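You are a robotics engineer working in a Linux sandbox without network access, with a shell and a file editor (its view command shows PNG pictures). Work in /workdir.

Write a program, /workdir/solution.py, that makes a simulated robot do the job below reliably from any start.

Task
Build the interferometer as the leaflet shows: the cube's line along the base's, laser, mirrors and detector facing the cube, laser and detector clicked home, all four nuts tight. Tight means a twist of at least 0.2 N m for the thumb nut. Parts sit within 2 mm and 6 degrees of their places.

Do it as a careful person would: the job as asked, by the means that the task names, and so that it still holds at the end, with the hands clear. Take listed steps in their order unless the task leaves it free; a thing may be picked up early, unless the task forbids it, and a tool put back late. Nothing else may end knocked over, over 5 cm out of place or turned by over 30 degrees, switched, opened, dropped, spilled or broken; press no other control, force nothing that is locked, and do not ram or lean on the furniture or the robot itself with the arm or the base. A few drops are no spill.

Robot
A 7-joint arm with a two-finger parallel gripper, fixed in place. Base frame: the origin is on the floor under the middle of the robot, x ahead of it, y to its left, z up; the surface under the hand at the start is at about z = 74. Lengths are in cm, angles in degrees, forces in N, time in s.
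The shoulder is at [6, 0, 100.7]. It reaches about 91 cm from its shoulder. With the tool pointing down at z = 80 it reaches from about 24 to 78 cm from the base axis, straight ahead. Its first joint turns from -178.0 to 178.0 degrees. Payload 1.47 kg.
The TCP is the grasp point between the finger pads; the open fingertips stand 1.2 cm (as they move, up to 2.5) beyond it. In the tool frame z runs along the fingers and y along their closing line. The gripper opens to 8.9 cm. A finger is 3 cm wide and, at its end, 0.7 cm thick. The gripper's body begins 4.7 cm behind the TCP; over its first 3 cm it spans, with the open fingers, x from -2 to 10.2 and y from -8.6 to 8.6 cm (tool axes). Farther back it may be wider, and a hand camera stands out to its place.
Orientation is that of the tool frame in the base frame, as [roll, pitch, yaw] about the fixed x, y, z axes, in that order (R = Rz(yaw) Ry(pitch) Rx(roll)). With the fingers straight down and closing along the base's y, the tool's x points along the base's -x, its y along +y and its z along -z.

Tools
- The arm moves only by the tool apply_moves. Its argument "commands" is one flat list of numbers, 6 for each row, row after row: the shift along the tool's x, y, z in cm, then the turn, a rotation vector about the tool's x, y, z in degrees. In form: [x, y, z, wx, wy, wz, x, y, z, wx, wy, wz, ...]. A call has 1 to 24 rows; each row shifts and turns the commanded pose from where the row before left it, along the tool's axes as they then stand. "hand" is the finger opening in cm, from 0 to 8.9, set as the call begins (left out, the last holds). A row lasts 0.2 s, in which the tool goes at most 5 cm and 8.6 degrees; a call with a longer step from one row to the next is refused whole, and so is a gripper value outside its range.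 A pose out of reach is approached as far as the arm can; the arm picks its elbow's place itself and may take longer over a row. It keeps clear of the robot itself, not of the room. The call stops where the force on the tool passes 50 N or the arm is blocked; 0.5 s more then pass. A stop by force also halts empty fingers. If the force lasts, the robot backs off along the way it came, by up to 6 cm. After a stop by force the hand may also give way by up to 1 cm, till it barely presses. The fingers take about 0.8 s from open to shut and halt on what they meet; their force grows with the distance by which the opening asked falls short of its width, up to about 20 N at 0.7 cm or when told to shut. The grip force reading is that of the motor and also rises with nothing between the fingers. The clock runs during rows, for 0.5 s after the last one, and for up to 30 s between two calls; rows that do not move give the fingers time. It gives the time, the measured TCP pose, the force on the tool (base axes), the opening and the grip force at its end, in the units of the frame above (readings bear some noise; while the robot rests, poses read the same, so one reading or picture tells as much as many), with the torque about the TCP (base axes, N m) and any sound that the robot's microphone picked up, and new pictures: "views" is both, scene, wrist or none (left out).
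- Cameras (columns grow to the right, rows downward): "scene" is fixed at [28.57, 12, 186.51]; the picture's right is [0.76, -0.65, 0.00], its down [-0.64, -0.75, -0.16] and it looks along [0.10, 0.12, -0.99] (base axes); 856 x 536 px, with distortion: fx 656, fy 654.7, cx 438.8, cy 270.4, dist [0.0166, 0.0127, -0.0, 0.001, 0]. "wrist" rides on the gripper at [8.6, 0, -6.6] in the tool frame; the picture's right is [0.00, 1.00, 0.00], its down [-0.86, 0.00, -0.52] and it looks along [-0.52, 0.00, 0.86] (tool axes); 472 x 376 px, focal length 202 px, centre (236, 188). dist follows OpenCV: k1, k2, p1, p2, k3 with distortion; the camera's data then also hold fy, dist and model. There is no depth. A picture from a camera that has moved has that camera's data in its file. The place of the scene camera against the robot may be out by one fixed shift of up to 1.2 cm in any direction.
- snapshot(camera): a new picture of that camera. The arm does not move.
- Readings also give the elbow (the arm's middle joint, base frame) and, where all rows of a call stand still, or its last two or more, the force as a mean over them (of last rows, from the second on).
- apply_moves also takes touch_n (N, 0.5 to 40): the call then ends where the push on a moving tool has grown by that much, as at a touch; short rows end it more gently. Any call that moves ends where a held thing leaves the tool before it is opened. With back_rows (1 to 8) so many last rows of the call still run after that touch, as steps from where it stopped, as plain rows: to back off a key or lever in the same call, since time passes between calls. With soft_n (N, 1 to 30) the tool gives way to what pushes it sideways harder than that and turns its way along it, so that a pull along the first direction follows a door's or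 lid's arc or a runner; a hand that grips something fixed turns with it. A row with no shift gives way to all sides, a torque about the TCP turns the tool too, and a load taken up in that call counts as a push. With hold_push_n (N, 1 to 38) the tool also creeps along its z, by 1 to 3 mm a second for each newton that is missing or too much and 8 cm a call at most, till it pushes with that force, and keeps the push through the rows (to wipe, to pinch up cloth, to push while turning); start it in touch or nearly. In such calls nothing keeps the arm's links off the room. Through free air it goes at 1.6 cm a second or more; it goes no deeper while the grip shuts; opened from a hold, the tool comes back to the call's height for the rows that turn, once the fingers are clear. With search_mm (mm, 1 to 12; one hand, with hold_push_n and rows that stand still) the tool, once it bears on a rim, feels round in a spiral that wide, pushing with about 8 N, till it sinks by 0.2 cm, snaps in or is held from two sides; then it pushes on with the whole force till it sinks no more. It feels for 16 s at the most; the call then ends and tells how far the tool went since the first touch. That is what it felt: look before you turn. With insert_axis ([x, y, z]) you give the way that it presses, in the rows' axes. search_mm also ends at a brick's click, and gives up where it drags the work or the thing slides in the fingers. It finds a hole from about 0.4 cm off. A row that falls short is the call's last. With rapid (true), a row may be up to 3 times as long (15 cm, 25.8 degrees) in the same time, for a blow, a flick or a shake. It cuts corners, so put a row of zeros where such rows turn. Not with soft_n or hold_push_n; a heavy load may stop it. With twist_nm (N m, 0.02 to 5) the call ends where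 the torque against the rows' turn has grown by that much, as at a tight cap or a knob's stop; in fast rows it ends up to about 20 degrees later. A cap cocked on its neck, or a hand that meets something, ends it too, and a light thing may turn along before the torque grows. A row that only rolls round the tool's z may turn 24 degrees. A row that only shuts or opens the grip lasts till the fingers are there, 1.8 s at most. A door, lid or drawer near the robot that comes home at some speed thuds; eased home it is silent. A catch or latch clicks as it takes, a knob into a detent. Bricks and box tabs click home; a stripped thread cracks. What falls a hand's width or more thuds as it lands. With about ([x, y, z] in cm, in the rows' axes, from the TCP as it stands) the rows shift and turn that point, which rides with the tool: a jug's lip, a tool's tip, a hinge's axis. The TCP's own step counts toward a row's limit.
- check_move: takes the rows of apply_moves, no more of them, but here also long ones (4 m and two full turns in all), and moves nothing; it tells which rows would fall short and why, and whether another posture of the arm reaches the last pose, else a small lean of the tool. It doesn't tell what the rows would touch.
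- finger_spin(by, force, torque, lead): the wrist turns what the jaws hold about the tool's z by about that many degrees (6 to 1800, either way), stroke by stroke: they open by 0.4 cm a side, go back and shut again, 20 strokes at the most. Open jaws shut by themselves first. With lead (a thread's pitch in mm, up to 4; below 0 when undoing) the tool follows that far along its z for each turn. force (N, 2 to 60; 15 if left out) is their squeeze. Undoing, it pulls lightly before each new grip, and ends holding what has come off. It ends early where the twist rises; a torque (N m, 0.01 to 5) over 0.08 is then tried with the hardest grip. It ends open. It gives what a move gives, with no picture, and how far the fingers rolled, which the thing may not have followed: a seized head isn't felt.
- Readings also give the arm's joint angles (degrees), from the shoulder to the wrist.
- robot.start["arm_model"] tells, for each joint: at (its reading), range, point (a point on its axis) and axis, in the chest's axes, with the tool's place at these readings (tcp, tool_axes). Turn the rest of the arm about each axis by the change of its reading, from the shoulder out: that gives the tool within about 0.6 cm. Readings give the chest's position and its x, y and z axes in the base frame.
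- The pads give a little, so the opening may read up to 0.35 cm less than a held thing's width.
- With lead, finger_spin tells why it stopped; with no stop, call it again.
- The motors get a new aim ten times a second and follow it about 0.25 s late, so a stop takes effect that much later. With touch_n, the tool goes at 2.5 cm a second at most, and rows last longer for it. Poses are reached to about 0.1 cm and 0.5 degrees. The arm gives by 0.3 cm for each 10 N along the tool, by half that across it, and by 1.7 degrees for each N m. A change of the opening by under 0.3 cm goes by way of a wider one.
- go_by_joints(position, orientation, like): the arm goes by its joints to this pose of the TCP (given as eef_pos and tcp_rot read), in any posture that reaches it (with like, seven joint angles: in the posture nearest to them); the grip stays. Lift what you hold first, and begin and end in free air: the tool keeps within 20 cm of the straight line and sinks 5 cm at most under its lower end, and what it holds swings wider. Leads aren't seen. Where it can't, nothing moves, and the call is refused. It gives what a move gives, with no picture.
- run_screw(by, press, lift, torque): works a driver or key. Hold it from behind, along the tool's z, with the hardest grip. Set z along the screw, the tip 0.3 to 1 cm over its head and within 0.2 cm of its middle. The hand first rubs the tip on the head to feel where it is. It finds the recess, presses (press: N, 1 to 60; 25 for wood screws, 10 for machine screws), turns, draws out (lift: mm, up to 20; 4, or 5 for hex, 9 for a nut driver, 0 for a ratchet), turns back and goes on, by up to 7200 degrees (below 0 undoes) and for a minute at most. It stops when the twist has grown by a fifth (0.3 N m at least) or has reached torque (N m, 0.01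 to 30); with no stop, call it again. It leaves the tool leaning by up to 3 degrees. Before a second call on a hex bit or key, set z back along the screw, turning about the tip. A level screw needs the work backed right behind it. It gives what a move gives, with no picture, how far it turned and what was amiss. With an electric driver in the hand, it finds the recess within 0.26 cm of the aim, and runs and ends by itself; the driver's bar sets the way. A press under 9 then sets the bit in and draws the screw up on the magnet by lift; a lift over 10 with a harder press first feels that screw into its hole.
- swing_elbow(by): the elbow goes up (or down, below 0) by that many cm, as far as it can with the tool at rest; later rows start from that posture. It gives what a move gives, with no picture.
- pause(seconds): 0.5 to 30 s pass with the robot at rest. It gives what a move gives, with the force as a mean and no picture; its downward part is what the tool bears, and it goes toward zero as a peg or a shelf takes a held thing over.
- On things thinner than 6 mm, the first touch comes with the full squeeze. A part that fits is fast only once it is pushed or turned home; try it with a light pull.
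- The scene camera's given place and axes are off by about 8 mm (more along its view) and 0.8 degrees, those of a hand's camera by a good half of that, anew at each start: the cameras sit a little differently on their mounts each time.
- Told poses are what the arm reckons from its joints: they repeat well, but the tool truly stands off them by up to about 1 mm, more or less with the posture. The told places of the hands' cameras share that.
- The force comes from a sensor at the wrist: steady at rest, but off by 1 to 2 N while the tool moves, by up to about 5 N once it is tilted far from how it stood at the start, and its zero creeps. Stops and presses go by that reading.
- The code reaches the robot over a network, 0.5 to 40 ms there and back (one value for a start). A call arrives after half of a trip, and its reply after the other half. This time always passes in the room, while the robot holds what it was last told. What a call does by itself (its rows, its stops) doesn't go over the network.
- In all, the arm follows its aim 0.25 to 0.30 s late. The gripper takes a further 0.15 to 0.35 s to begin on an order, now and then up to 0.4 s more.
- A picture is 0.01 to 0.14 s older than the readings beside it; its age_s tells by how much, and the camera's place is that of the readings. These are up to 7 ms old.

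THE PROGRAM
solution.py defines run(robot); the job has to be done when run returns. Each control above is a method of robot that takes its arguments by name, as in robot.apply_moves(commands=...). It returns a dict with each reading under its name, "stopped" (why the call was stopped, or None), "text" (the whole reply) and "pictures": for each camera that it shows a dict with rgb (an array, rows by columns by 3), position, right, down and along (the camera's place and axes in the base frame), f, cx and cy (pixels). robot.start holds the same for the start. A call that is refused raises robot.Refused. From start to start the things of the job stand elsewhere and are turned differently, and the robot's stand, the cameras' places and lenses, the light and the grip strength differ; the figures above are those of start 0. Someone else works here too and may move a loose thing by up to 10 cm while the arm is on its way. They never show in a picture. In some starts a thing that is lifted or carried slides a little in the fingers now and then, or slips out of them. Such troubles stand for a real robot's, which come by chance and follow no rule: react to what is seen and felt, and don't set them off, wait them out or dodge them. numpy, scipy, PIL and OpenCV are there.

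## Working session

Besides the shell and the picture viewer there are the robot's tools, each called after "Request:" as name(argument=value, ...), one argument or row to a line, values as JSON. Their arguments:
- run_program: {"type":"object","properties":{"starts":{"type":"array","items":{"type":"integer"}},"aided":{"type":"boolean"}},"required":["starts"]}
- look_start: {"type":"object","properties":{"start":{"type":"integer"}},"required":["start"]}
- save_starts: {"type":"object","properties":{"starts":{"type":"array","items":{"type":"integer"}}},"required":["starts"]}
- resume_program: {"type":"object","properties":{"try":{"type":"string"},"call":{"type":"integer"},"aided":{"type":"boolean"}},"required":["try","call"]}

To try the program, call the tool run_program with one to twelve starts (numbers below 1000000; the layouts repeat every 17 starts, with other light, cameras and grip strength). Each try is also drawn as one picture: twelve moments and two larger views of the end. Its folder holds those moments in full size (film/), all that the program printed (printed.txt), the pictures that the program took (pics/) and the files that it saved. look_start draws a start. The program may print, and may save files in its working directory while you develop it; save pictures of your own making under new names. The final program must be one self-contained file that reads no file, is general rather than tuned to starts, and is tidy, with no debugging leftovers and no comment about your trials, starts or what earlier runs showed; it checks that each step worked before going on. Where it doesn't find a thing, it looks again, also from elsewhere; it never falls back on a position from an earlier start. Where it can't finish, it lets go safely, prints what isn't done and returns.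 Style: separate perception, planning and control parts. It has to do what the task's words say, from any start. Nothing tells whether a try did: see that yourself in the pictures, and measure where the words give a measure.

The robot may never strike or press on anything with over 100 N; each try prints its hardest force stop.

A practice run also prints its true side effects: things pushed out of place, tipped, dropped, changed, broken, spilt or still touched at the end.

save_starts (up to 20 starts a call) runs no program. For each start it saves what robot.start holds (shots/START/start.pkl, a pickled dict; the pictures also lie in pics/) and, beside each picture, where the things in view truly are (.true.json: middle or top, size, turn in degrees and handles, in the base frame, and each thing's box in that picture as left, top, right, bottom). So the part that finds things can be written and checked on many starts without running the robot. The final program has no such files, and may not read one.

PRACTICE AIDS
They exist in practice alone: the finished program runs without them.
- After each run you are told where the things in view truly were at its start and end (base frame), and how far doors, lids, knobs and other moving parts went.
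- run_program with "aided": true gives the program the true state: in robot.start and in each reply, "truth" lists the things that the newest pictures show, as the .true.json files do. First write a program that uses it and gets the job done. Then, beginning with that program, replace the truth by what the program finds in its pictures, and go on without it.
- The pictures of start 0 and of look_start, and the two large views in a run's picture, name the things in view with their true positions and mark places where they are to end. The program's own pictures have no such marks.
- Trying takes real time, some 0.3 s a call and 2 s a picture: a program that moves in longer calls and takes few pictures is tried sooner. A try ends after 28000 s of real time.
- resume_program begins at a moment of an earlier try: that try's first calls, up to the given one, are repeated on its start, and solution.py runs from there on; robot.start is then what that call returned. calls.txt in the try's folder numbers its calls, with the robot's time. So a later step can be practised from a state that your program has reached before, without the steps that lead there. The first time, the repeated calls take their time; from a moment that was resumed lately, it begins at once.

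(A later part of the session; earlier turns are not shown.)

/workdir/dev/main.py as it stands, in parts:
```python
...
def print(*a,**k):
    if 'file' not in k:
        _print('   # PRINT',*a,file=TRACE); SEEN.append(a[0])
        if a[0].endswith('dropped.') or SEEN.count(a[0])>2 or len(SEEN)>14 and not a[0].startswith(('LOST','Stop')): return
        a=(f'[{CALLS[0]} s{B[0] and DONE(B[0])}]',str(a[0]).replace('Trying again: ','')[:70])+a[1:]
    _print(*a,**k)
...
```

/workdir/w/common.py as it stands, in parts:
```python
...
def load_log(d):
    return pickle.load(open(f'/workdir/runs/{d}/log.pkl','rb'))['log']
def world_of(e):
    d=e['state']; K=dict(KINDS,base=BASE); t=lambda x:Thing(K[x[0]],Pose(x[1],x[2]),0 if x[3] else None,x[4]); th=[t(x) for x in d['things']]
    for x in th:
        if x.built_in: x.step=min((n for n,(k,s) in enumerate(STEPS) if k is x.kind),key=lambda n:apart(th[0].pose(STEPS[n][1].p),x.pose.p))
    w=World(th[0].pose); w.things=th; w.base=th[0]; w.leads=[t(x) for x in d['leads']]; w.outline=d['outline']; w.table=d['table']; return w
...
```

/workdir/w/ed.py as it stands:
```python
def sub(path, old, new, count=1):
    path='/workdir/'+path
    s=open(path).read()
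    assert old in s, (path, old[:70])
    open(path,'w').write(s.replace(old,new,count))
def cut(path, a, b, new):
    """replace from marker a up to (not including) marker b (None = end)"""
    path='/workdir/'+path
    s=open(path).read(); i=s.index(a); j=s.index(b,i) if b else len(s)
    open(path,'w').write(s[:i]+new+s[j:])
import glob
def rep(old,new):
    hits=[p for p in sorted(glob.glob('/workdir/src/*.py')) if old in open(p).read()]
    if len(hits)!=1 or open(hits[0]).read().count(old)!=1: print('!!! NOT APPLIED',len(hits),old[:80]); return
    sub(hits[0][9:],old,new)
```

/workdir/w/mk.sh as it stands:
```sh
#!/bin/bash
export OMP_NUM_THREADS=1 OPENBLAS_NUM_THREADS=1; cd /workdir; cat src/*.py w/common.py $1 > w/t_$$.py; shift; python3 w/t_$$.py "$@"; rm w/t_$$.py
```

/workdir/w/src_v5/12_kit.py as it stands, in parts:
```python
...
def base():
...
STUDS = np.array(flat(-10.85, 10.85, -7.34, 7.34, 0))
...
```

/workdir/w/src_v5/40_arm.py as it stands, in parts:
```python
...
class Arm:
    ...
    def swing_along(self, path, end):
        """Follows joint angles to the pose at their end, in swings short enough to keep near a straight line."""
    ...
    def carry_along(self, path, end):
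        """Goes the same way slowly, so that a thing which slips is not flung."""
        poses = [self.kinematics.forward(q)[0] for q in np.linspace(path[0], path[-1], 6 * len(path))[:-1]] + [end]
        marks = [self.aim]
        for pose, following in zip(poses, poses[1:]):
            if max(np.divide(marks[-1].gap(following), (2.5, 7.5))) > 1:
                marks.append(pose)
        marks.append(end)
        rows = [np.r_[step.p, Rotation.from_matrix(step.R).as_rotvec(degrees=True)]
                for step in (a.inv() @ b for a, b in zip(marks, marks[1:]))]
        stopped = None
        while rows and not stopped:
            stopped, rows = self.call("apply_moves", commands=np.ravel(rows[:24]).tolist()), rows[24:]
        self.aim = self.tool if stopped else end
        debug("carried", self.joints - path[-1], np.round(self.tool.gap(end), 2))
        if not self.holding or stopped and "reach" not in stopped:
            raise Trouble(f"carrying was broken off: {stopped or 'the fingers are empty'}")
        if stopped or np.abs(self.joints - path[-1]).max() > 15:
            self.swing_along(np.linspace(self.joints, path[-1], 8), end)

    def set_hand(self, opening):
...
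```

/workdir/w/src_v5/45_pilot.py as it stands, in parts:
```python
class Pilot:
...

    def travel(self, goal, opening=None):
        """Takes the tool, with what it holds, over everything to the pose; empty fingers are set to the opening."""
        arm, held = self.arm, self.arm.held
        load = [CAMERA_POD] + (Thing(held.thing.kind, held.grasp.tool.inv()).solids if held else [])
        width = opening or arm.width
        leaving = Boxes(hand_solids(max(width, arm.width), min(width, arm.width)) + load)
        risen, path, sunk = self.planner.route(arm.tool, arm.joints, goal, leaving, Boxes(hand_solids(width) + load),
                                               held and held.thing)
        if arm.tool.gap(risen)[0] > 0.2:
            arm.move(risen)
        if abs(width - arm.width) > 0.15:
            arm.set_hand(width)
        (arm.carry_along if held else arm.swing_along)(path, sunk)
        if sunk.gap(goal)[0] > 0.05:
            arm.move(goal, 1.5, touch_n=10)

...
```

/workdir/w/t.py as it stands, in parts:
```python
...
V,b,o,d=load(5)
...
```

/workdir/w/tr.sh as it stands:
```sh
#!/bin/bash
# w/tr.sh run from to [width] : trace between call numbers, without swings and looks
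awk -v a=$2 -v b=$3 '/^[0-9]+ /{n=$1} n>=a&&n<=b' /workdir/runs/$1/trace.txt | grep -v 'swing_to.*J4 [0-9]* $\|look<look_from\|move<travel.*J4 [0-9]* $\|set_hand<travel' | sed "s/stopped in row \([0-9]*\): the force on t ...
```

```bash
cd /workdir && PYTHONPATH=w python3 - <<'E'
from ed import *
rep('''        """Goes the same way slowly, so that a thing which slips is not flung."""''','''        """Goes the same way slowly, so that a thing which slips is not flung; tells whether the posture is the same."""''')
rep('''        if stopped or np.abs(self.joints - path[-1]).max() > 15:
            self.swing_along(np.linspace(self.joints, path[-1], 8), end)
''','''        return not stopped and np.abs(self.joints - path[-1]).max() < 20
''')
rep('''    def travel(self, goal, opening=None):''','''    def travel(self, goal, opening=None, by_joints=False):''')
rep('''        (arm.carry_along if held else arm.swing_along)(path, sunk)
''','''        if by_joints or not held:
            arm.swing_along(path, sunk)
        elif not arm.carry_along(path, sunk):
            return self.travel(goal, by_joints=True)
''')
E
w/tr.sh 022_start202 860 890 250; echo ......; w/tr.sh 022_start202 1025 1075 300
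```

```text
   # match nut [12.51 14.43 -0.9 ] t0 q1.06 e0.43 w6.78 [] False
   # plan nut True lean 0 t0 w2.5/3.5 m0.94 [0.   0.   1.84]
868 1777 look<look<pick {'views': 'wrist'} 1 [59.02,33.5,80.7] e [0.03,0.02,-0.01] [-0.2,0,0] F [0.24,0.88,-0.1] [-0.11,0.01,0.01] w 3.48 J4 86 
   # last look [ 0.01 -0.03 -0.  ] 1.1 q1.06 e0.60
869 1779 glide<pick<carry_out {'touch_n': 5} 8 [58.95,33.45,76.63] e [-0.04,-0.03,-0.08] [-0.2,0.1,0] F [0.0,0.8,-0.1] [-0.12,0,-0.01] w 3.48 J4 87 
870 1781 set_hand<pick<carry_out {'hand': 0.0} 1 [58.95,33.46,76.63] e [-0.04,-0.02,-0.08] [-0.2,0.1,0] F [0.08,0.88,-0.04] [-0.08,0.01,-0.01] w 2.41 J4 87 
   # closed 2.41 2.5 27.4 [0.1,1.1,0]
871 1782 look<look<pick {'views': 'wrist'} 1 [58.95,33.46,76.63] e [-0.04,-0.02,-0.08] [-0.2,0.1,0] F [0.07,1.08,0] [-0.08,0.03,-0.01] w 2.41 J4 87 
   # hand ['[-0.05 -0.02 -0.12] [-0.02 -1.   -0.  ] 0.38','[ 0.15 -0.03 -0.29] [ 0.28  0.69 -0.06] 0.40']
872 1783 glide<move<lift {'touch_n': 7} 5 [58.99,33.5,79.18] e [0,0.02,-0.03] [-0.2,0.1,0] F [0.2,0.7,-0.8] [-0.09,0.04,-0.01] w 2.41 J4 87 
874 1789 carry_along<travel<insert  22 [52.7,29.87,84.25] e [-6.29,-3.63,0.28] [-0.1,-0.3,158.5] F [0.3,0.7,-0.6] [-0.1,0.04,0] w 2.41 J4 106 
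   # carried [ 22.68   2.37 -25.4   -0.3   14.31   1.14  -9.39] [0.09 0.04]
876 1791 glide<move<aim {'touch_n': 8} 1 [52.74,29.79,84.28] e [0.02,-0.01,-0.03] [0,0,0.1] F [0.32,0.7,-0.68] [-0.11,0.05,0] w 2.41 J4 106 
877 1792 look<look<check_grip {'views': 'wrist'} 1 [52.74,29.79,84.27] e [0.02,-0.01,-0.04] [0,0,0.1] F [0.31,0.78,-0.65] [-0.12,0.03,-0.01] w 2.41 J4 106 
   # shift 0.04 d0.04 a0.6 e0.53
   # base [-0.22  0.46  0.  ] -1.60 e0.34
878 1793 glide<move<aim {'touch_n': 8} 1 [52.74,29.79,84.27] e [0,-0.04,-0.04] [0,0,0.2] F [0.4,0.9,-0.8] [-0.13,0.06,0] w 2.41 J4 106 
879 1794 glide<move<aim {'touch_n': 8} 1 [52.77,29.81,83.75] e [0.03,-0.02,-0.06] [0,0,0.2] F [0.5,0.5,-0.6] [-0.06,0.08,0] w 2.41 J4 107 
880 1795 look<look<check_grip {'views': 'wrist'} 1 [52.76,29.8,83.76] e [0.02,-0.03,-0.05] [0,0,0.2] F [0.48,0.72,-0.58] [-0.11,0.08,-0.01] w 2.41 J4 107 
   # shift 0.07 d0.07 a0.6 e0.48
   # base [-0.27  0.2  -0.  ] -2.16 e0.32
   # PRINT Trying again: the base is not where it was.
881 1796 set_hand<set_aside<recover {'hand': 0.0} 1 [52.76,29.8,83.76] e [0.02,-0.03,-0.05] [0,0,0.2] F [0.47,0.73,-0.59] [-0.09,0.05,-0.01] w 2.41 J4 107 
883 1798 carry_along<travel<put_down  5 [59.93,20.42,85.97] e [7.17,-9.38,0] [0.2,0,0.3] F [0.3,0.8,-0.8] [-0.12,0.04,0] w 2.41 J4 99 
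   # carried [ 1.45  0.06 -1.7   0.03  1.11  0.11 -1.23] [0.08 0.6 ]
885 1803 glide<put_down<set_aside {'touch_n': 3} 5 [59.96,20.4,77.83] e [0,0.05,0.02] [0.1,-0.1,-0.5] F [0.3,0.6,-0.6] [-0.09,0.04,0] w 2.41 J4 102 
886 1806 glide<put_down<set_aside {'touch_n': 3} 21 [59.98,20.38,76.66] e [0.02,0.03,0.95] [0.1,0,-0.5] F [0.5,0.8,0.2] [-0.12,0.06,0.01] w 2.41 J4 102 TOUCH15
   # put down [ 0.02  0.03 -0.05] [0.5,0.8,0.2] True
887 1808 set_hand<let_go<put_down {'hand': 3.2} 1 [59.97,20.38,76.65] e [0.01,0.03,-0.01] [0.1,0,-0.2] F [0.45,0.81,-0.05] [-0.11,0.06,0] w 3.25 J4 102 
888 1809 glide<move<back_off  4 [59.98,20.39,78.64] e [0.01,0.01,-0.01] [0.0,0,0] F [0.3,0.8,-0.3] [-0.1,0.05,-0.01] w 3.25 J4 102 
889 1810 glide<back_off<let_go  1 [59.89,20.39,80.61] e [-0.08,0.02,-0.04] [0.0,0,0] F [0.3,0.8,-0.4] [-0.11,0.04,-0.01] w 3.25 J4 102 
......
1025 2328 look<look<check_grip {'views': 'wrist'} 1 [37.92,45.96,84.33] e [-0.03,0.01,0.02] [-0.2,-0.1,-0.2] F [-1.02,0.24,-0.68] [0.0,-0.16,-0.01] w 2.44 J4 105 
   # shift 0.04 d0.06 a0.6 e0.44
   # base [-0.1   0.04  0.  ] -0.44 e0.44
1026 2328 glide<move<aim {'touch_n': 8} 1 [37.92,45.96,84.33] e [-0.05,-0.03,0.02] [-0.2,-0.1,-0.3] F [-1.0,0.2,-0.7] [0.0,-0.15,-0.01] w 2.44 J4 105 
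1027 2329 glide<move<aim {'touch_n': 8} 1 [37.91,45.95,83.75] e [-0.06,-0.04,-0.06] [-0.2,-0.1,0.2] F [-0.9,0.3,-0.5] [-0.01,-0.12,0] w 2.44 J4 105 
1028 2330 look<look<check_grip {'views': 'wrist'} 1 [37.92,45.96,83.79] e [-0.05,-0.03,-0.02] [-0.2,-0.1,0.2] F [-0.93,0.28,-0.56] [-0.01,-0.14,0] w 2.44 J4 105 
   # shift 0.03 d0.14 a1.2 e0.48
   # base [-0.1   0.02 -0.  ] -0.62 e0.42
1029 2331 glide<move<aim {'touch_n': 8} 1 [38.0,46.05,83.8] e [0.0,0.03,-0.01] [-0.2,-0.1,0] F [-1.2,0.2,-0.6] [-0.01,-0.16,0] w 2.44 J4 105 
1030 2333 glide<tighten<insert {'touch_n': 3} 19 [38.02,46.04,83.34] e [0.02,0.02,1.38] [-0.2,-0.1,0] F [-0.9,0.3,0.3] [0.0,-0.14,0] w 2.44 J4 105 TOUCH8
   # nut lowered [0.02 0.02 1.13]
1031 2344 press<tighten<insert {'hold_push_n': 5,'search_mm': 3} 3 [38.69,46.55,82.22] e [0.69,0.53,-1.12] [-0.2,-0.4,-0.6] F [-0.46,-0.48,3.9] [-0.02,-0.14,-0.01] w 2.44 J4 103 the tool went since the first touch: [0.69,0.49,-1.12] | stopped in row 3: it sank and bears again,or is held from two sid
1032 2346 glide<press<tighten {'touch_n': 0.5} 3 [38.71,46.57,82.22] e [0.02,0.02,0.3] [0.0,0,0] F [-1.2,0.1,0.2] [0.0,-0.16,0] w 2.44 J4 103 TOUCH3
   # nut searched [0.71 0.55 0.01]
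1033 2365 screw_down<tighten<insert {'by': 1800,'torque': 0.27,'lead': 0.8} 0 [38.81,46.07,81.99] e [0.12,-0.48,-0.23] [0,-0.2,42.6] F [-0.77,0.66,-0.04] [0.03,-0.08,0.01] w 0.55 J4 104 fingers rolled: 87.0 | strokes: 2 | stopped: the grip shut on nothing
   # spun [ 0.81  0.05 -0.22] 0.0 [57.3,28.5,-3.0,103.6,1.6,48.4,37.3]
1034 2366 set_hand<tighten<insert {'hand': 3.7} 1 [38.81,46.07,81.99] e [0.0,0,0] [0.0,0,0] F [-0.9,0.15,-0.24] [-0.01,-0.12,-0.01] w 3.68 J4 104 
1035 2368 glide<move<roll_back  3 [38.83,46.06,81.98] e [0.02,-0.01,-0.01] [-0.1,0.3,-0.1] F [-0.8,0.3,-0.5] [-0.02,-0.11,-0.02] w 3.68 J4 104 
1036 2369 glide<move<roll_back  3 [37.98,46.0,82.27] e [-0.02,-0.02,0.06] [-0.1,-0.1,0] F [-0.9,0.2,-0.3] [0.0,-0.13,-0.01] w 3.68 J4 105 
1037 2429 screw_down<tighten<insert {'by': 1800,'torque': 0.27,'lead': 0.8} 0 [37.35,45.63,82.23] e [-0.65,-0.39,0.02] [-0.2,-0.1,155.4] F [-0.9,0.19,-0.53] [-0.01,-0.13,-0.01] w 1.28 J4 107 fingers rolled: 696.0 | strokes: 8
   # spun [-0.65 -0.39  0.02] 0.0 [65.8,26.5,-11.4,107.2,7.0,47.2,147.9]
1038 2430 set_hand<tighten<insert {'hand': 3.7} 1 [37.35,45.63,82.23] e [0.0,0,0] [0.0,0,0] F [-0.87,0.14,-0.52] [-0.03,-0.14,-0.01] w 3.68 J4 107 
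1039 2433 glide<move<roll_back  11 [37.38,45.58,82.22] e [0.03,-0.05,-0.01] [0.1,-0.1,0.1] F [-1.0,0.2,-0.4] [-0.01,-0.13,-0.01] w 3.68 J4 108 
1040 2436 glide<move<roll_back  11 [38.05,46.06,82.21] e [0.05,0.04,-0.02] [-0.1,0.1,0.1] F [-1.2,0.1,-0.3] [0.01,-0.18,-0.01] w 3.68 J4 105 
1041 2498 screw_down<tighten<insert {'by': 1800,'torque': 0.27,'lead': 0.8} 0 [37.35,45.69,82.18] e [-0.65,-0.33,-0.05] [0.0,1.2,-169.5] F [-0.89,0.01,-0.68] [0.03,-0.14,-0.01] w 1.28 J4 107 fingers rolled: 1090.0 | strokes: 7
   # spun [-0.65 -0.33 -0.03] 0.0 [80.3,29.0,-27.9,106.8,18.7,48.6,175.2]
1042 2499 set_hand<tighten<insert {'hand': 3.7} 1 [37.35,45.69,82.18] e [0.0,0,0] [0.0,0,0] F [-0.95,0.05,-0.68] [0.01,-0.16,-0.01] w 3.68 J4 107 
1043 2502 glide<move<roll_back  12 [37.31,45.67,82.2] e [-0.04,-0.02,0.02] [-0.1,0.2,0] F [-0.9,0,-1.0] [0.02,-0.13,-0.02] w 3.68 J4 107 
1044 2505 glide<move<roll_back  14 [38.0,45.99,82.17] e [0.0,-0.03,-0.04] [-0.1,-0.3,-0.2] F [-0.9,-0.3,-0.9] [0.05,-0.14,-0.02] w 3.68 J4 105 
1045 2565 screw_down<tighten<insert {'by': 1800,'torque': 0.27,'lead': 0.8} 0 [37.25,45.66,82.17] e [-0.75,-0.36,-0.04] [-0.4,0,57.7] F [-0.86,-0.11,-1.14] [0.03,-0.12,-0.01] w 1.28 J4 107 fingers rolled: 562.0 | strokes: 8 | stopped: it turns too hard,or the strokes slip,at about 0.10 N m
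   # spun [-0.75 -0.36 -0.04] 0.1 [55.3,26.0,0.5,107.4,-0.7,46.8,55.7]
1046 2566 set_hand<tighten<insert {'hand': 3.7} 1 [37.25,45.67,82.17] e [0.0,0.01,0] [0.0,0,0] F [-0.83,-0.11,-1.18] [0.05,-0.12,-0.02] w 3.68 J4 107 
1047 2568 glide<move<roll_back  4 [37.24,45.65,82.18] e [-0.01,-0.01,0.01] [0,0,0] F [-0.9,0.2,-1.1] [-0.01,-0.15,-0.02] w 3.68 J4 107 
1048 2569 glide<move<roll_back  4 [38.01,46.08,82.25] e [0.01,0.06,0.04] [-0.1,0,-0.1] F [-1.0,-0.3,-1.1] [0.06,-0.17,-0.02] w 3.68 J4 105 
1049 2628 screw_down<tighten<insert {'by': 1800,'torque': 0.27,'lead': 0.8} 0 [37.3,45.65,82.27] e [-0.7,-0.37,0.06] [0.1,-0.1,70.2] F [-0.95,-0.25,-1.16] [0.06,-0.14,-0.03] w 1.28 J4 107 fingers rolled: 768.0 | strokes: 7 | stopped: it turns too hard,or the strokes slip,at about 0.08 N m
   # spun [-0.7  -0.37  0.06] 0.08 [56.7,25.8,-1.3,107.4,1.0,46.7,66.9]
1050 2629 set_hand<tighten<insert {'hand': 3.7} 1 [37.3,45.65,82.27] e [0.0,0,0] [0.0,0,0] F [-0.95,-0.33,-1.18] [0.08,-0.15,-0.03] w 3.68 J4 107 
1051 2631 glide<move<roll_back  5 [37.25,45.64,82.29] e [-0.05,-0.01,0.02] [0.0,0.1,-0.4] F [-1.0,-0.2,-1.2] [0.05,-0.16,-0.03] w 3.68 J4 108 
1052 2632 glide<move<roll_back  5 [37.95,45.95,82.2] e [-0.05,-0.07,-0.07] [0.0,0,-0.2] F [-1.0,-0.2,-1.3] [0.06,-0.16,-0.03] w 3.68 J4 106 
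1053 2680 screw_down<tighten<insert {'by': 1800,'torque': 0.27,'lead': 0.8} 0 [37.2,45.67,82.29] e [-0.8,-0.35,0.02] [-0.6,-0.1,98.9] F [-1.27,-0.42,-1.16] [0.07,-0.19,-0.03] w 1.28 J4 107 fingers rolled: 444.0 | strokes: 7 | stopped: it turns too hard,or the strokes slip,at about 0.09 N m
   # spun [-0.8  -0.35  0.08] 0.09 [60.4,26.1,-5.2,107.0,2.8,47.4,94.5]
1054 2681 set_hand<tighten<insert {'hand': 3.7} 1 [37.19,45.66,82.29] e [-0.01,-0.01,0] [0.0,0,0] F [-1.26,-0.5,-1.13] [0.09,-0.21,-0.03] w 3.68 J4 107 
1055 2683 glide<move<roll_back  7 [37.2,45.71,82.23] e [0.0,0.04,-0.06] [0,0,-0.1] F [-1.0,-0.7,-1.0] [0.12,-0.16,-0.01] w 3.68 J4 107 
1056 2685 glide<move<roll_back  7 [38.01,46.06,82.31] e [0.01,0.04,0.02] [-0.1,0,0] F [-1.2,-0.5,-1.4] [0.08,-0.2,-0.01] w 3.68 J4 105 
1057 2746 screw_down<tighten<insert {'by': 1800,'torque': 0.27,'lead': 0.8} 0 [37.18,45.65,82.27] e [-0.82,-0.37,-0.02] [0.2,-0.3,156.0] F [-1.2,-0.18,-1.03] [0.03,-0.19,-0.03] w 1.28 J4 108 fingers rolled: 876.0 | strokes: 7
   # spun [-0.82 -0.37  0.06] 0.0 [66.7,26.2,-12.3,107.7,7.7,46.8,148.2]
1058 2747 set_hand<tighten<insert {'hand': 3.7} 1 [37.18,45.65,82.27] e [0.0,0,0] [0.0,0,0] F [-1.11,-0.13,-1.06] [0.03,-0.17,-0.03] w 3.68 J4 108 
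1059 2750 glide<move<roll_back  11 [37.14,45.65,82.23] e [-0.04,0,-0.04] [-0.1,0.1,0.1] F [-1.0,-0.2,-1.2] [0.04,-0.16,-0.03] w 3.68 J4 108 
1060 2753 glide<move<roll_back  11 [37.94,46.03,82.31] e [-0.06,0.01,0.04] [-0.1,-0.1,0] F [-1.2,-0.3,-0.7] [0.06,-0.19,-0.03] w 3.68 J4 105 
1061 2780 screw_down<tighten<insert {'by': 1800,'torque': 0.27,'lead': 0.8} 0 [37.15,45.68,82.21] e [-0.85,-0.34,-0.06] [0.0,-0.3,128.0] F [-1.29,-0.28,-0.9] [0.06,-0.2,-0.02] w 1.28 J4 107 fingers rolled: 280.0 | strokes: 4 | stopped: it turns too hard,or the strokes slip,at about 0.09 N m
   # spun [-0.85 -0.34  0.  ] 0.09 [65.7,26.4,-11.1,107.3,6.9,47.2,120.7]
1062 2781 set_hand<tighten<insert {'hand': 3.7} 1 [37.15,45.68,82.21] e [0.0,0,0] [0.0,0,0] F [-1.28,-0.24,-0.89] [0.04,-0.2,-0.03] w 3.68 J4 107 
1063 2783 glide<move<roll_back  9 [37.16,45.69,82.21] e [0.01,0.01,0] [-0.1,0.2,0] F [-1.0,-0.5,-0.7] [0.08,-0.16,-0.03] w 3.68 J4 107 
1064 2786 glide<move<roll_back  9 [37.99,46.03,82.21] e [-0.01,0.01,0] [-0.2,-0.1,0] F [-1.0,-0.3,-0.9] [0.05,-0.16,-0.01] w 3.68 J4 105 
   # PRINT Trying again: the nut did not come tight.
1065 2787 set_hand<set_aside<recover {'hand': 0.0} 1 [37.57,46.29,82.15] e [-0.43,0.27,-0.06] [0.2,-0.1,-0.4] F [-3.4,0.85,-0.7] [0.05,-0.12,-0.05] w 0.55 J4 105 
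1066 2789 glide<note_fall<set_aside  5 [38.09,45.83,86.79] e [0.52,-0.46,-0.18] [-0.2,-0.1,0.3] F [-1.6,-1.2,-3.0] [0.13,-0.25,-0.05] w 0.0 J4 103 
   # base [-0.14 -0.25 -0.  ] 0.23 e0.55
   # ==== step 19 nut t 2794 real 3072
   # match nut [-9.67 11.18 -1.42] t180 q0.98 e0.72 w8.56 [] False
```

```bash
cd /workdir && cat src/24_base.py && grep -n "def track_base" -A48 src/*.py | cut -d- -f2- | cut -c1-170 | head -90
```

```text
def spot_base(view):
    """How well the pattern of sockets shows in the view (up to 1), and the base's pose there."""
    def detail(image):
        image = image.astype(np.float32)
        return cv2.GaussianBlur(image, (0, 0), 0.8) - cv2.GaussianBlur(image, (0, 0), 3)

    def square(cells):
        steps = np.arange(-cells, cells + 1) * 0.25
        return np.dstack([*np.meshgrid(steps, steps), np.zeros((len(steps),) * 2)])

    grid = square(200) + (*view.camera.p[:2], NOMINAL_TABLE + DECK_HEIGHT)
    grey = np.log(view.rgb.mean(2).astype(np.float32) + 25)
    top = np.clip(detail(view.sample(grey, grid + 0.3 * EZ, float(grey.mean()))), -0.25, 0.25)
    best = -1, None
    for yaw in range(0, 360, 3):
        points = square(40) @ turn(EZ, yaw)
        off_rim = np.min([np.abs(Solid(level(seat.p, seat.yaw), np.r_[kind.half[:2], 99], round=not kind.period)
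                                 .distance(points) - 0.2) for kind, seat in SOCKETS], axis=0)
        likeness = cv2.matchTemplate(top, detail(np.clip(off_rim / 0.3, 0, 1)), cv2.TM_CCOEFF_NORMED)
        _, peak, _, (i, j) = cv2.minMaxLoc(likeness)
        if peak > best[0]:
            best = peak, level(grid[j + 40, i + 40], yaw)
    return best


def guess_base(view):
    """The same for the best of several seats of the camera along its line of sight; that seat is kept."""
    options = []
    for ahead in (0, -1.2, 1.2, -2.4, 2.4):
        view.optics.correction = Pose(ahead * EZ)
        options.append((*spot_base(view), view.optics.correction))
    likeness, pose, view.optics.correction = max(options, key=lambda option: option[0])
    return likeness, pose


def find_dots(view, base, tolerance):
    """Pixels of those coloured dots of the deck that show whole, each near its expected place."""
    cell, found = 0.06, {}
    steps = np.arange(-round((tolerance + 0.9) / cell), round((tolerance + 0.9) / cell) + 1) * cell
    grid = np.dstack([*np.meshgrid(steps, steps), np.zeros((len(steps),) * 2)])
    for k, (dot, tint) in enumerate(zip(DOTS, log_colour(DOT_COLOURS)[1])):
        patch = view.sample(view.rgb, base(grid + dot)).astype(np.float32)
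        lit = patch.mean(2) > 0.6 * np.percentile(patch.mean(2), 80)
        if not lit.any():
            continue
        hue = log_colour(patch)[1]
        hue -= np.median(hue[lit], axis=0)
        along = hue @ unit(tint)
        match = (along - 1.5 * np.linalg.norm(hue - along[..., None] * unit(tint), axis=2)).astype(np.float32)
        smooth = cv2.GaussianBlur(match, (0, 0), 0.2 / cell)
        smooth[np.linalg.norm(grid, axis=2) > tolerance] = -1
        middle = grid.reshape(-1, 3)[smooth.argmax()]
        if smooth.max() < 0.15 * np.linalg.norm(tint):
            continue
        colour = patch - patch.mean(2, keepdims=True)
        for _ in range(3):
            distance = np.linalg.norm(grid - middle, axis=2)
            core, ring = distance < 0.2, (distance > 0.62) & (distance < 0.8)
            if not ring.any() or not core.any():
                break
            ground = np.median(colour[ring], axis=0)
            full = colour[core].mean(0) - ground
            share = np.clip(((colour - ground) @ full / max(full @ full, 1) - 0.15) / 0.7, 0, 1)
            weight = share * (distance < 0.66)
            middle = np.tensordot(weight, grid, 2) / max(weight.sum(), 1e-6)
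        else:
            spread = np.sqrt(np.linalg.eigvalsh(np.cov(grid[..., :2].reshape(-1, 2).T, aweights=weight.ravel() + 1e-9)))
            if 0.16 < spread[0] and spread[1] < 0.25 and spread[1] < 1.22 * spread[0] and share[ring].mean() < 0.06:
                found[k] = view.project(base(middle + dot))
    return found


def calibrate(views, base, optics):
    """Finds the camera's true seat and the base's pose from the dots in several views."""
    for tolerance in (2.0, 0.8, 0.4):
        seen = [(view, find_dots(view, base, tolerance)) for view in views]
        seen = [(view, dots) for view, dots in seen if dots]
        if sum(len(dots) for _, dots in seen) < 20:
            raise Trouble("too few of the base's dots were seen")

        def misses(x):
            seat, pose = Pose().nudged(x[:6]), level(x[6:9], x[9])
            return np.concatenate([(view.project(pose(DOTS[list(dots)]), view.told @ seat)
                                    - list(dots.values())).ravel() for view, dots in seen] + [x[:3] / 3])

        guess = np.r_[optics.correction.p, Rotation.from_matrix(optics.correction.R).as_rotvec(), base.p, base.yaw]
        fit = least_squares(misses, least_squares(misses, guess, loss="soft_l1").x, loss="cauchy", f_scale=0.4)
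        optics.correction, base = Pose().nudged(fit.x[:6]), level(fit.x[6:9], fit.x[9])
    if np.median(np.abs(fit.fun)) > 0.5:
        raise Trouble("the views of the base disagree")
    return base


def white_balance(views, base_pose):
    """Gains that make the bare corner of the deck grey."""
    points = base_pose(np.array([[(x, y, 0) for x in np.arange(-7, 0, 0.5)] for y in np.arange(-6.5, -3.2, 0.5)]))
    colours = np.array([np.median(view.sample(view.rgb, points).reshape(-1, 3), axis=0) for view in views])
    colours = colours[(colours.min(1) > 90) & (colours.max(1) < 245)]
    return np.median(colours.mean(1, keepdims=True) / colours, axis=0) if len(colours) else np.ones(3)
src/26_survey.py:214:def track_base(world, views):
215-    """Follows the base if it has been nudged, and evens out small differences; tells whether it was recognised."""
216-    solids = [solid for thing in world.things if thing.kind is not LID for solid in thing.solids]
217-    sights = [(view, np.minimum(view.cast(solids)[0], view.hand_depth)) for view in views]
218-    last, slack, best = world.base.pose, np.array([0.5, 0.5, 0.002, 0.002, 0.002, 2]), (None, -1)
219-    for reaches in ((2.5, 2, 1.5, 1.5), (6, 4, 3, 2, 1.5, 1.5), (14, 10, 7, 5, 3, 2, 1.5, 1.5)):
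220-        if best[1] < 0.45:
221-            fit = fit_edges(BASE.shape, last, sights, slack, reaches=reaches, faint=BASE.faint)
222-            best = fit if fit[1] > best[1] + 0.08 else best
223-    pose, edges = best
224-    debug("base", last.local(pose.p), f"{wrap(pose.yaw - last.yaw):.2f} e{edges:.2f}")
225-    if edges > 0.34:
226-        moved = edges > 0.45 and np.linalg.norm(pose(STUDS) - last(STUDS), axis=1).max() > 0.45
227-        share = 1 if moved else len(views) / (len(views) + 2.5)
228-        world.move_base(level(last.p + share * (pose.p - last.p) * (1, 1, 0), last.yaw + share * wrap(pose.yaw - last.yaw)))
229-    return edges > 0.34
230-
231-
232-def find_moved_base(world, views):
233-    """Looks for the base within a hand's breadth of its last place; tells whether it was recognised."""
234-    last = world.base.pose
235-    sights = [Sight(view, world, [thing for thing in world.things if thing.built_in] + [world.base]) for view in views]
236-    spots = grid_around(last.p, 12, 1.0) + last.p[2] * EZ
237-    yaws = np.arange(-40, 41, 5)
238-    places, turns = np.tile(spots, (len(yaws), 1)), np.repeat(turn(EZ, yaws) @ last.R, len(spots), axis=0)
239-    best = colour_scores(BASE.shape, places, turns, sights, 200)[0].argmax()
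240-    world.move_base(climb(BASE.shape, Pose(places[best], turns[best]), sights, np.array([0.6, 0.6, 0, 0, 0, 3])))
241-    found = track_base(world, views)
242-    if not found:
243-        world.move_base(last)
244-    return found
245-
246-
247-def in_seat(thing, goal, views, world):
248-    """Whether the views show the thing at its goal, and not resting higher or askew."""
249-    kind, sights = thing.kind, [Sight(view, world, [thing]) for view in views]
250-    lean = 4 if kind in SMALL_KINDS else 1.5
251-    fits = [edge_match(kind, goal.raised(height), sights, np.array([0.1, 0.1, 0.15, lean, lean, lean]))
252-            for height in (0, 0.3, 0.6, 1.0)]
253-    match = max(fits, key=lambda fit: fit.edges - 0.1 * fit.pose.gap(goal)[0])
254-    points = np.zeros((1, 3)) if kind in SMALL_KINDS else flat(-9, 9, -7.5, 7.5, 0)
255-    proud = (match.pose(points) - goal(points))[:, 2].max()
256-    debug("seated?", kind.name, goal.local(match.pose.p), f"t{match.pose.tilt:.1f} proud {proud:.2f} q{match.quality:.2f}", [f"{fit.edges:.2f}" for fit in fits])
257-    return (match.edges > 0.33 and match.edges + match.quality > 0.3 and proud < 0.23
258-            and apart(match.pose.p, goal.p) < 0.33 and match.pose.tilt < 6)
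259-
260-
261-def find_in_hand(thing, expected, view, world):
262-    """The held thing's pose in the tool's frame, where the picture shows it, and the share of its edges found."""
```

```bash
cd /workdir && awk '/^[0-9]+ /{n=$1; tag=$3} /# base|==== step|PRINT|nut lowered|nut searched|# spun/{ if(n>690) print n,substr(tag,11,22),$0}' runs/022_start202/trace.txt | cut -c1-130 | grep -v "spun.* 0.0[0-9]* \[" | head -120
```

```text
711 check_grip    # base [0.07 0.   0.  ] 0.24 e0.57
714 check_grip    # base [ 0.06 -0.04  0.  ] -0.03 e0.58
726 look_from    # base [0.01 0.01 0.  ] -0.27 e0.59
726 look_from    # ==== step 14 wall t 1347 real 1278
738 look_from    # base [ 0.12  0.26 -0.  ] 0.06 e0.54
750 check_grip    # base [ 0.3   0.23 -0.  ] 0.07 e0.61
753 check_grip    # base [ 0.22  0.2  -0.  ] 0.14 e0.43
763 look_from    # base [-0.09  0.06 -0.  ] 0.13 e0.66
763 look_from    # ==== step 15 lid t 1414 real 1343
777 look_from    # base [-0.05  0.01 -0.  ] 0.07 e0.66
791 check_grip    # base [-0.01 -0.   -0.  ] -0.06 e0.57
794 check_grip    # base [ 0.03 -0.01 -0.  ] 0.03 e0.57
806 look_from    # base [-0.05  0.03 -0.  ] 0.00 e0.59
806 look_from    # ==== step 16 nut t 1498 real 1440
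831 check_grip    # base [ 0.26 -0.27  0.  ] -0.15 e0.62
834 check_grip    # base [ 0.15 -0.16  0.  ] -0.03 e0.58
836 ten<insert    # nut lowered [ 0.02 -0.07  0.89]
843 <tighten<insert    # spun [ 0.04 -0.05 -0.1 ] 0.27 [29.5, 4.0, 29.5, 139.8, -3.1, 36.9, 5.3]
851 look_from    # base [ 0.1  -0.11 -0.  ] -0.06 e0.44
851 look_from    # ==== step 17 nut t 1750 real 1788
877 check_grip    # base [-0.22  0.46  0.  ] -1.60 e0.34
880 check_grip    # base [-0.27  0.2  -0.  ] -2.16 e0.32
880 check_grip    # PRINT Trying again: the base is not where it was.
893 look_from    # base [-0.09  0.06 -0.  ] 0.45 e0.66
893 look_from    # ==== step 17 nut t 1816 real 1842
913 check_grip    # base [-0.32  0.36 -0.  ] 0.39 e0.49
916 check_grip    # base [-0.01  0.02 -0.  ] 0.03 e0.60
918 ten<insert    # nut lowered [-0.   -0.01  0.99]
920 s<tighten    # nut searched [-0.09 -0.09  0.6 ]
926 <tighten<insert    # spun [-0.13 -0.1  -0.12] 0.27 [33.4, 26.5, -0.3, 106.8, 0.1, 46.5, 21.8]
934 look_from    # base [-0.01 -0.1  -0.  ] -0.14 e0.52
934 look_from    # ==== step 18 nut t 2038 real 2087
957 _off<let_go    # ==== step 18 nut t 2079 real 2120
980 check_grip    # base [ 0.38 -0.03 -0.  ] -0.17 e0.61
983 check_grip    # base [-0.03 -0.01 -0.  ] 0.12 e0.45
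985 ten<insert    # nut lowered [0.   0.02 1.11]
987 s<tighten    # nut searched [ 0.1  -0.14  0.55]
996 <tighten<insert    # spun [ 0.07 -0.14  0.07] 0.27 [17.8, 3.7, 11.2, 139.2, -1.4, 37.3, 96.3]
1004 look_from    # base [ 0.26 -0.04  0.  ] -0.25 e0.61
1004 look_from    # ==== step 19 nut t 2292 real 2508
1025 check_grip    # base [-0.1   0.04  0.  ] -0.44 e0.44
1028 check_grip    # base [-0.1   0.02 -0.  ] -0.62 e0.42
1030 ten<insert    # nut lowered [0.02 0.02 1.13]
1032 s<tighten    # nut searched [0.71 0.55 0.01]
1045 <tighten<insert    # spun [-0.75 -0.36 -0.04] 0.1 [55.3, 26.0, 0.5, 107.4, -0.7, 46.8, 55.7]
1064 <roll_back    # PRINT Trying again: the nut did not come tight.
1069 look_from    # base [-0.14 -0.25 -0.  ] 0.23 e0.55
1069 look_from    # ==== step 19 nut t 2794 real 3072
1108 _off<let_go    # ==== step 19 nut t 2875 real 3134
1136 _off<let_go    # ==== step 19 nut t 2928 real 3170
1160 check_grip    # base [-0.09  0.17 -0.  ] -0.38 e0.33
1160 check_grip    # PRINT Trying again: the base is not where it was.
1172 look_from    # base [-0.11 -0.14 -0.  ] -0.04 e0.49
1172 look_from    # ==== step 19 nut t 2986 real 3205
1191 check_grip    # base [-0.15  0.09 -0.  ] -0.11 e0.41
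1194 check_grip    # base [-0.09  0.13 -0.  ] 0.19 e0.35
1196 ten<insert    # nut lowered [0.04 0.02 1.13]
1198 s<tighten    # nut searched [0.46 0.85 0.  ]
1230 <roll_back    # PRINT Trying again: the nut did not come tight.
1235 look_from    # base [-0.01 -0.13 -0.  ] -0.28 e0.60
1235 look_from    # ==== step 19 nut t 3556 real 3747
1270 _off<let_go    # ==== step 19 nut t 3626 real 3787
1298 _off<let_go    # ==== step 19 nut t 3684 real 3831
1315 <lift    # PRINT Trying again: a move ended early: stopped in row 5: the held thing left the tool; the commanded pose is now 
1321 look_from    # base [-0.01 -0.1  -0.  ] -0.15 e0.62
1321 look_from    # ==== step 19 nut t 3723 real 3855
1346 _off<let_go    # ==== step 19 nut t 3771 real 3888
1371 check_grip    # PRINT Trying again: the nut has slid in the fingers.
1376 look_from    # base [ 0.01 -0.1  -0.  ] -0.11 e0.62
1376 look_from    # ==== step 19 nut t 3817 real 3917
1407 check_grip    # base [-0.05  0.21 -0.  ] 0.07 e0.30
1407 check_grip    # PRINT Trying again: the base is not where it was.
1420 look_from    # base [-0.01 -0.05 -0.  ] -0.09 e0.64
1420 look_from    # ==== step 19 nut t 3888 real 3958
1439 check_grip    # base [-0.13 -0.38  0.  ] 0.26 e0.48
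1442 check_grip    # base [-0.01 -0.    0.  ] -0.12 e0.50
1444 ten<insert    # nut lowered [-0.03  0.04  0.64]
1447 <tighten<insert    # spun [-0.07  0.01  0.1 ] 0.27 [52.6, 26.7, 3.0, 105.8, -0.4, 48.5, 13.1]
1455 look_from    # base [-0.03  0.01 -0.  ] 0.06 e0.62
```

```bash
cd /workdir && cat > w/a3.py <<'E'
L=load_log(sys.argv[1]); last=None
for e in L:
    if not e['state']: continue
    W=world_of(e); b=W.base.pose; s=b(STUDS)[:,:2].round(2)
    if last is None or np.abs(s-last).max()>0.07:
        print(e['call'],e['state']['done'],e['tag'][-24:],b.p[:2],round(b.yaw,2),s.tolist()); last=s
E
w/mk.sh w/a3.py 022_start202; grep -n "^1444 \|^1447 \|^926 \|^918 \|^836 \|^843 \|^985 \|^996 " runs/022_start202/trace.txt | cut -c1-170
```

```text
19 0 ok_from<look_down<survey [39.95 32.84] -46.44 [[27.16, 35.65], [42.11, 19.92], [52.75, 30.04], [37.8, 45.76]]
134 1 check_grip<aim<insert [40.01 32.93] -46.47 [[27.21, 35.74], [42.16, 20.01], [52.8, 30.12], [37.85, 45.85]]
148 2 _from<look_round<inspect [40.05 32.99] -46.52 [[27.26, 35.81], [42.19, 20.06], [52.84, 30.16], [37.91, 45.91]]
179 2 rom<look_round<is_seated [39.98 32.99] -46.53 [[27.19, 35.81], [42.12, 20.07], [52.77, 30.17], [37.84, 45.91]]
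214 3 rom<look_round<is_seated [40.   32.92] -46.49 [[27.2, 35.73], [42.14, 19.99], [52.79, 30.1], [37.85, 45.84]]
222 4 _from<look_round<inspect [40.08 32.82] -46.56 [[27.29, 35.65], [42.21, 19.89], [52.87, 29.99], [37.95, 45.74]]
244 4 check_grip<aim<insert [40.02 32.8 ] -46.5 [[27.23, 35.61], [42.17, 19.87], [52.81, 29.98], [37.88, 45.72]]
258 5 _from<look_round<inspect [39.92 32.74] -46.48 [[27.13, 35.56], [42.07, 19.82], [52.72, 29.93], [37.77, 45.66]]
349 7 check_grip<aim<insert [39.85 32.76] -46.4 [[27.05, 35.55], [42.01, 19.84], [52.64, 29.96], [37.68, 45.68]]
401 9 _from<look_round<inspect [39.97 32.83] -46.45 [[27.17, 35.63], [42.13, 19.9], [52.77, 30.02], [37.81, 45.75]]
432 9 rom<look_round<is_seated [39.94 32.89] -46.52 [[27.14, 35.71], [42.08, 19.97], [52.73, 30.07], [37.8, 45.81]]
507 10 check_grip<aim<insert [39.93 32.75] -46.39 [[27.13, 35.55], [42.1, 19.84], [52.73, 29.96], [37.76, 45.67]]
517 10 rom<look_round<is_seated [39.91 32.7 ] -46.36 [[27.11, 35.48], [42.09, 19.78], [52.71, 29.91], [37.73, 45.61]]
522 11 _from<look_round<inspect [39.9  32.59] -46.37 [[27.1, 35.38], [42.07, 19.68], [52.7, 29.8], [37.72, 45.51]]
542 11 check_grip<aim<insert [40.29 32.95] -46.65 [[27.51, 35.8], [42.4, 20.02], [53.08, 30.1], [38.18, 45.88]]
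592 12 rom<look_round<is_seated [40.22 32.99] -46.68 [[27.44, 35.85], [42.33, 20.06], [53.01, 30.13], [38.12, 45.92]]
596 13 _from<look_round<inspect [40.07 33.11] -46.63 [[27.28, 35.96], [42.18, 20.18], [52.86, 30.26], [37.95, 46.04]]
626 13 rom<look_round<is_seated [40.08 33.06] -46.25 [[27.27, 35.82], [42.28, 20.15], [52.88, 30.3], [37.87, 45.97]]
630 13 rom<look_round<is_seated [39.6  32.72] -46.49 [[26.81, 35.53], [41.74, 19.8], [52.39, 29.9], [37.45, 45.64]]
741 14 pick<carry_out<attempt [39.76 32.75] -46.43 [[26.97, 35.55], [41.92, 19.83], [52.56, 29.95], [37.6, 45.67]]
753 14 check_grip<aim<insert [39.87 32.73] -46.41 [[27.07, 35.53], [42.04, 19.81], [52.67, 29.94], [37.71, 45.65]]
761 14 rom<look_round<is_seated [39.96 32.73] -46.37 [[27.16, 35.52], [42.13, 19.81], [52.75, 29.94], [37.78, 45.65]]
782 15 pick<carry_out<attempt [39.93 32.8 ] -46.28 [[27.13, 35.57], [42.13, 19.89], [52.74, 30.04], [37.74, 45.72]]
834 16 check_grip<aim<insert [39.93 32.71] -46.33 [[27.13, 35.49], [42.11, 19.8], [52.73, 29.93], [37.74, 45.63]]
849 16 rom<look_round<is_seated [39.92 32.65] -46.34 [[27.12, 35.43], [42.1, 19.73], [52.72, 29.87], [37.74, 45.57]]
855 17 _from<look_round<inspect [39.92 32.58] -46.36 [[27.12, 35.37], [42.09, 19.67], [52.72, 29.8], [37.74, 45.5]]
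880 17 check_grip<aim<insert [39.97 32.72] -46.82 [[27.19, 35.61], [42.04, 19.78], [52.74, 29.83], [37.89, 45.65]]
916 17 check_grip<aim<insert [40.01 33.23] -46.3 [[27.21, 36.0], [42.2, 20.31], [52.81, 30.46], [37.82, 46.14]]
983 18 check_grip<aim<insert [40.04 33.12] -46.4 [[27.25, 35.92], [42.21, 20.2], [52.84, 30.33], [37.88, 46.04]]
1006 19 _from<look_round<inspect [40.1  33.03] -46.47 [[27.31, 35.84], [42.25, 20.11], [52.9, 30.22], [37.95, 45.95]]
1069 19 _from<look_round<recover [40.08 33.08] -46.78 [[27.3, 35.96], [42.16, 20.15], [52.86, 30.21], [38.0, 46.02]]
1071 19 _from<look_round<inspect [40.   33.07] -46.71 [[27.22, 35.93], [42.1, 20.13], [52.78, 30.2], [37.9, 46.0]]
1194 19 check_grip<aim<insert [39.94 33.11] -46.76 [[27.16, 35.98], [42.03, 20.18], [52.72, 30.23], [37.85, 46.04]]
1378 19 _from<look_round<inspect [39.88 33.09] -46.86 [[27.1, 35.99], [41.94, 20.16], [52.65, 30.19], [37.81, 46.03]]
1442 19 check_grip<aim<insert [39.5  32.92] -46.62 [[26.71, 35.76], [41.62, 19.99], [52.29, 30.07], [37.38, 45.85]]
1236:836 1539 glide<tighten<insert {'touch_n': 3} 19 [27.14, 35.36, 83.1] e [0.02, -0.07, 1.14] [0.3, 0.1, -0.1] F [0.4, 0.2, -0.4] [-0.01, 0.06, -0.01] w 2.44 J4 140 sto
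1247:843 1738 screw_down<tighten<insert {'by': 1800, 'torque': 0.27, 'lead': 0.8} 0 [27.16, 35.38, 82.11] e [0.04, -0.05, -0.1] [0.1, -0.2, 2.6] F [0.19, 0.72, -0.19] [-0
1351:918 1859 glide<tighten<insert {'touch_n': 3} 19 [52.81, 30.46, 83.2] e [-0.0, -0.01, 1.24] [0.1, -0.1, 0.2] F [-0.1, 0.5, 0.1] [-0.07, 0.03, 0.01] w 2.44 J4 106 stop
1363:926 2026 screw_down<tighten<insert {'by': 1800, 'torque': 0.27, 'lead': 0.8} 0 [52.68, 30.37, 82.09] e [-0.13, -0.1, -0.12] [-0.1, 0.2, 32.5] F [-0.31, 0.32, 0.06] [
1444:985 2119 glide<tighten<insert {'touch_n': 3} 19 [42.21, 20.23, 83.32] e [0.0, 0.02, 1.36] [-0.1, 0.1, 0.2] F [-0.5, 0.7, 0.3] [-0.08, -0.06, 0.0] w 2.49 J4 139 stopp
1459:996 2280 screw_down<tighten<insert {'by': 1800, 'torque': 0.27, 'lead': 0.8} 0 [42.28, 20.07, 82.28] e [0.07, -0.14, 0.07] [-0.3, -0.0, 94.8] F [-0.87, 0.23, -0.26] 
2057:1444 3926 glide<tighten<insert {'touch_n': 3} 19 [37.36, 45.89, 82.85] e [-0.03, 0.04, 0.89] [-0.1, 0.1, -0.1] F [-1.3, -1.2, 0.5] [0.32, -0.19, 0.0] w 2.41 J4 107 s
2063:1447 4097 screw_down<tighten<insert {'by': 1800, 'torque': 0.27, 'lead': 0.8} 0 [37.32, 45.86, 82.31] e [-0.04, 0.0, -0.1] [0.6, -0.8, 179.6] F [-1.67, -1.72, 0.53] 
```

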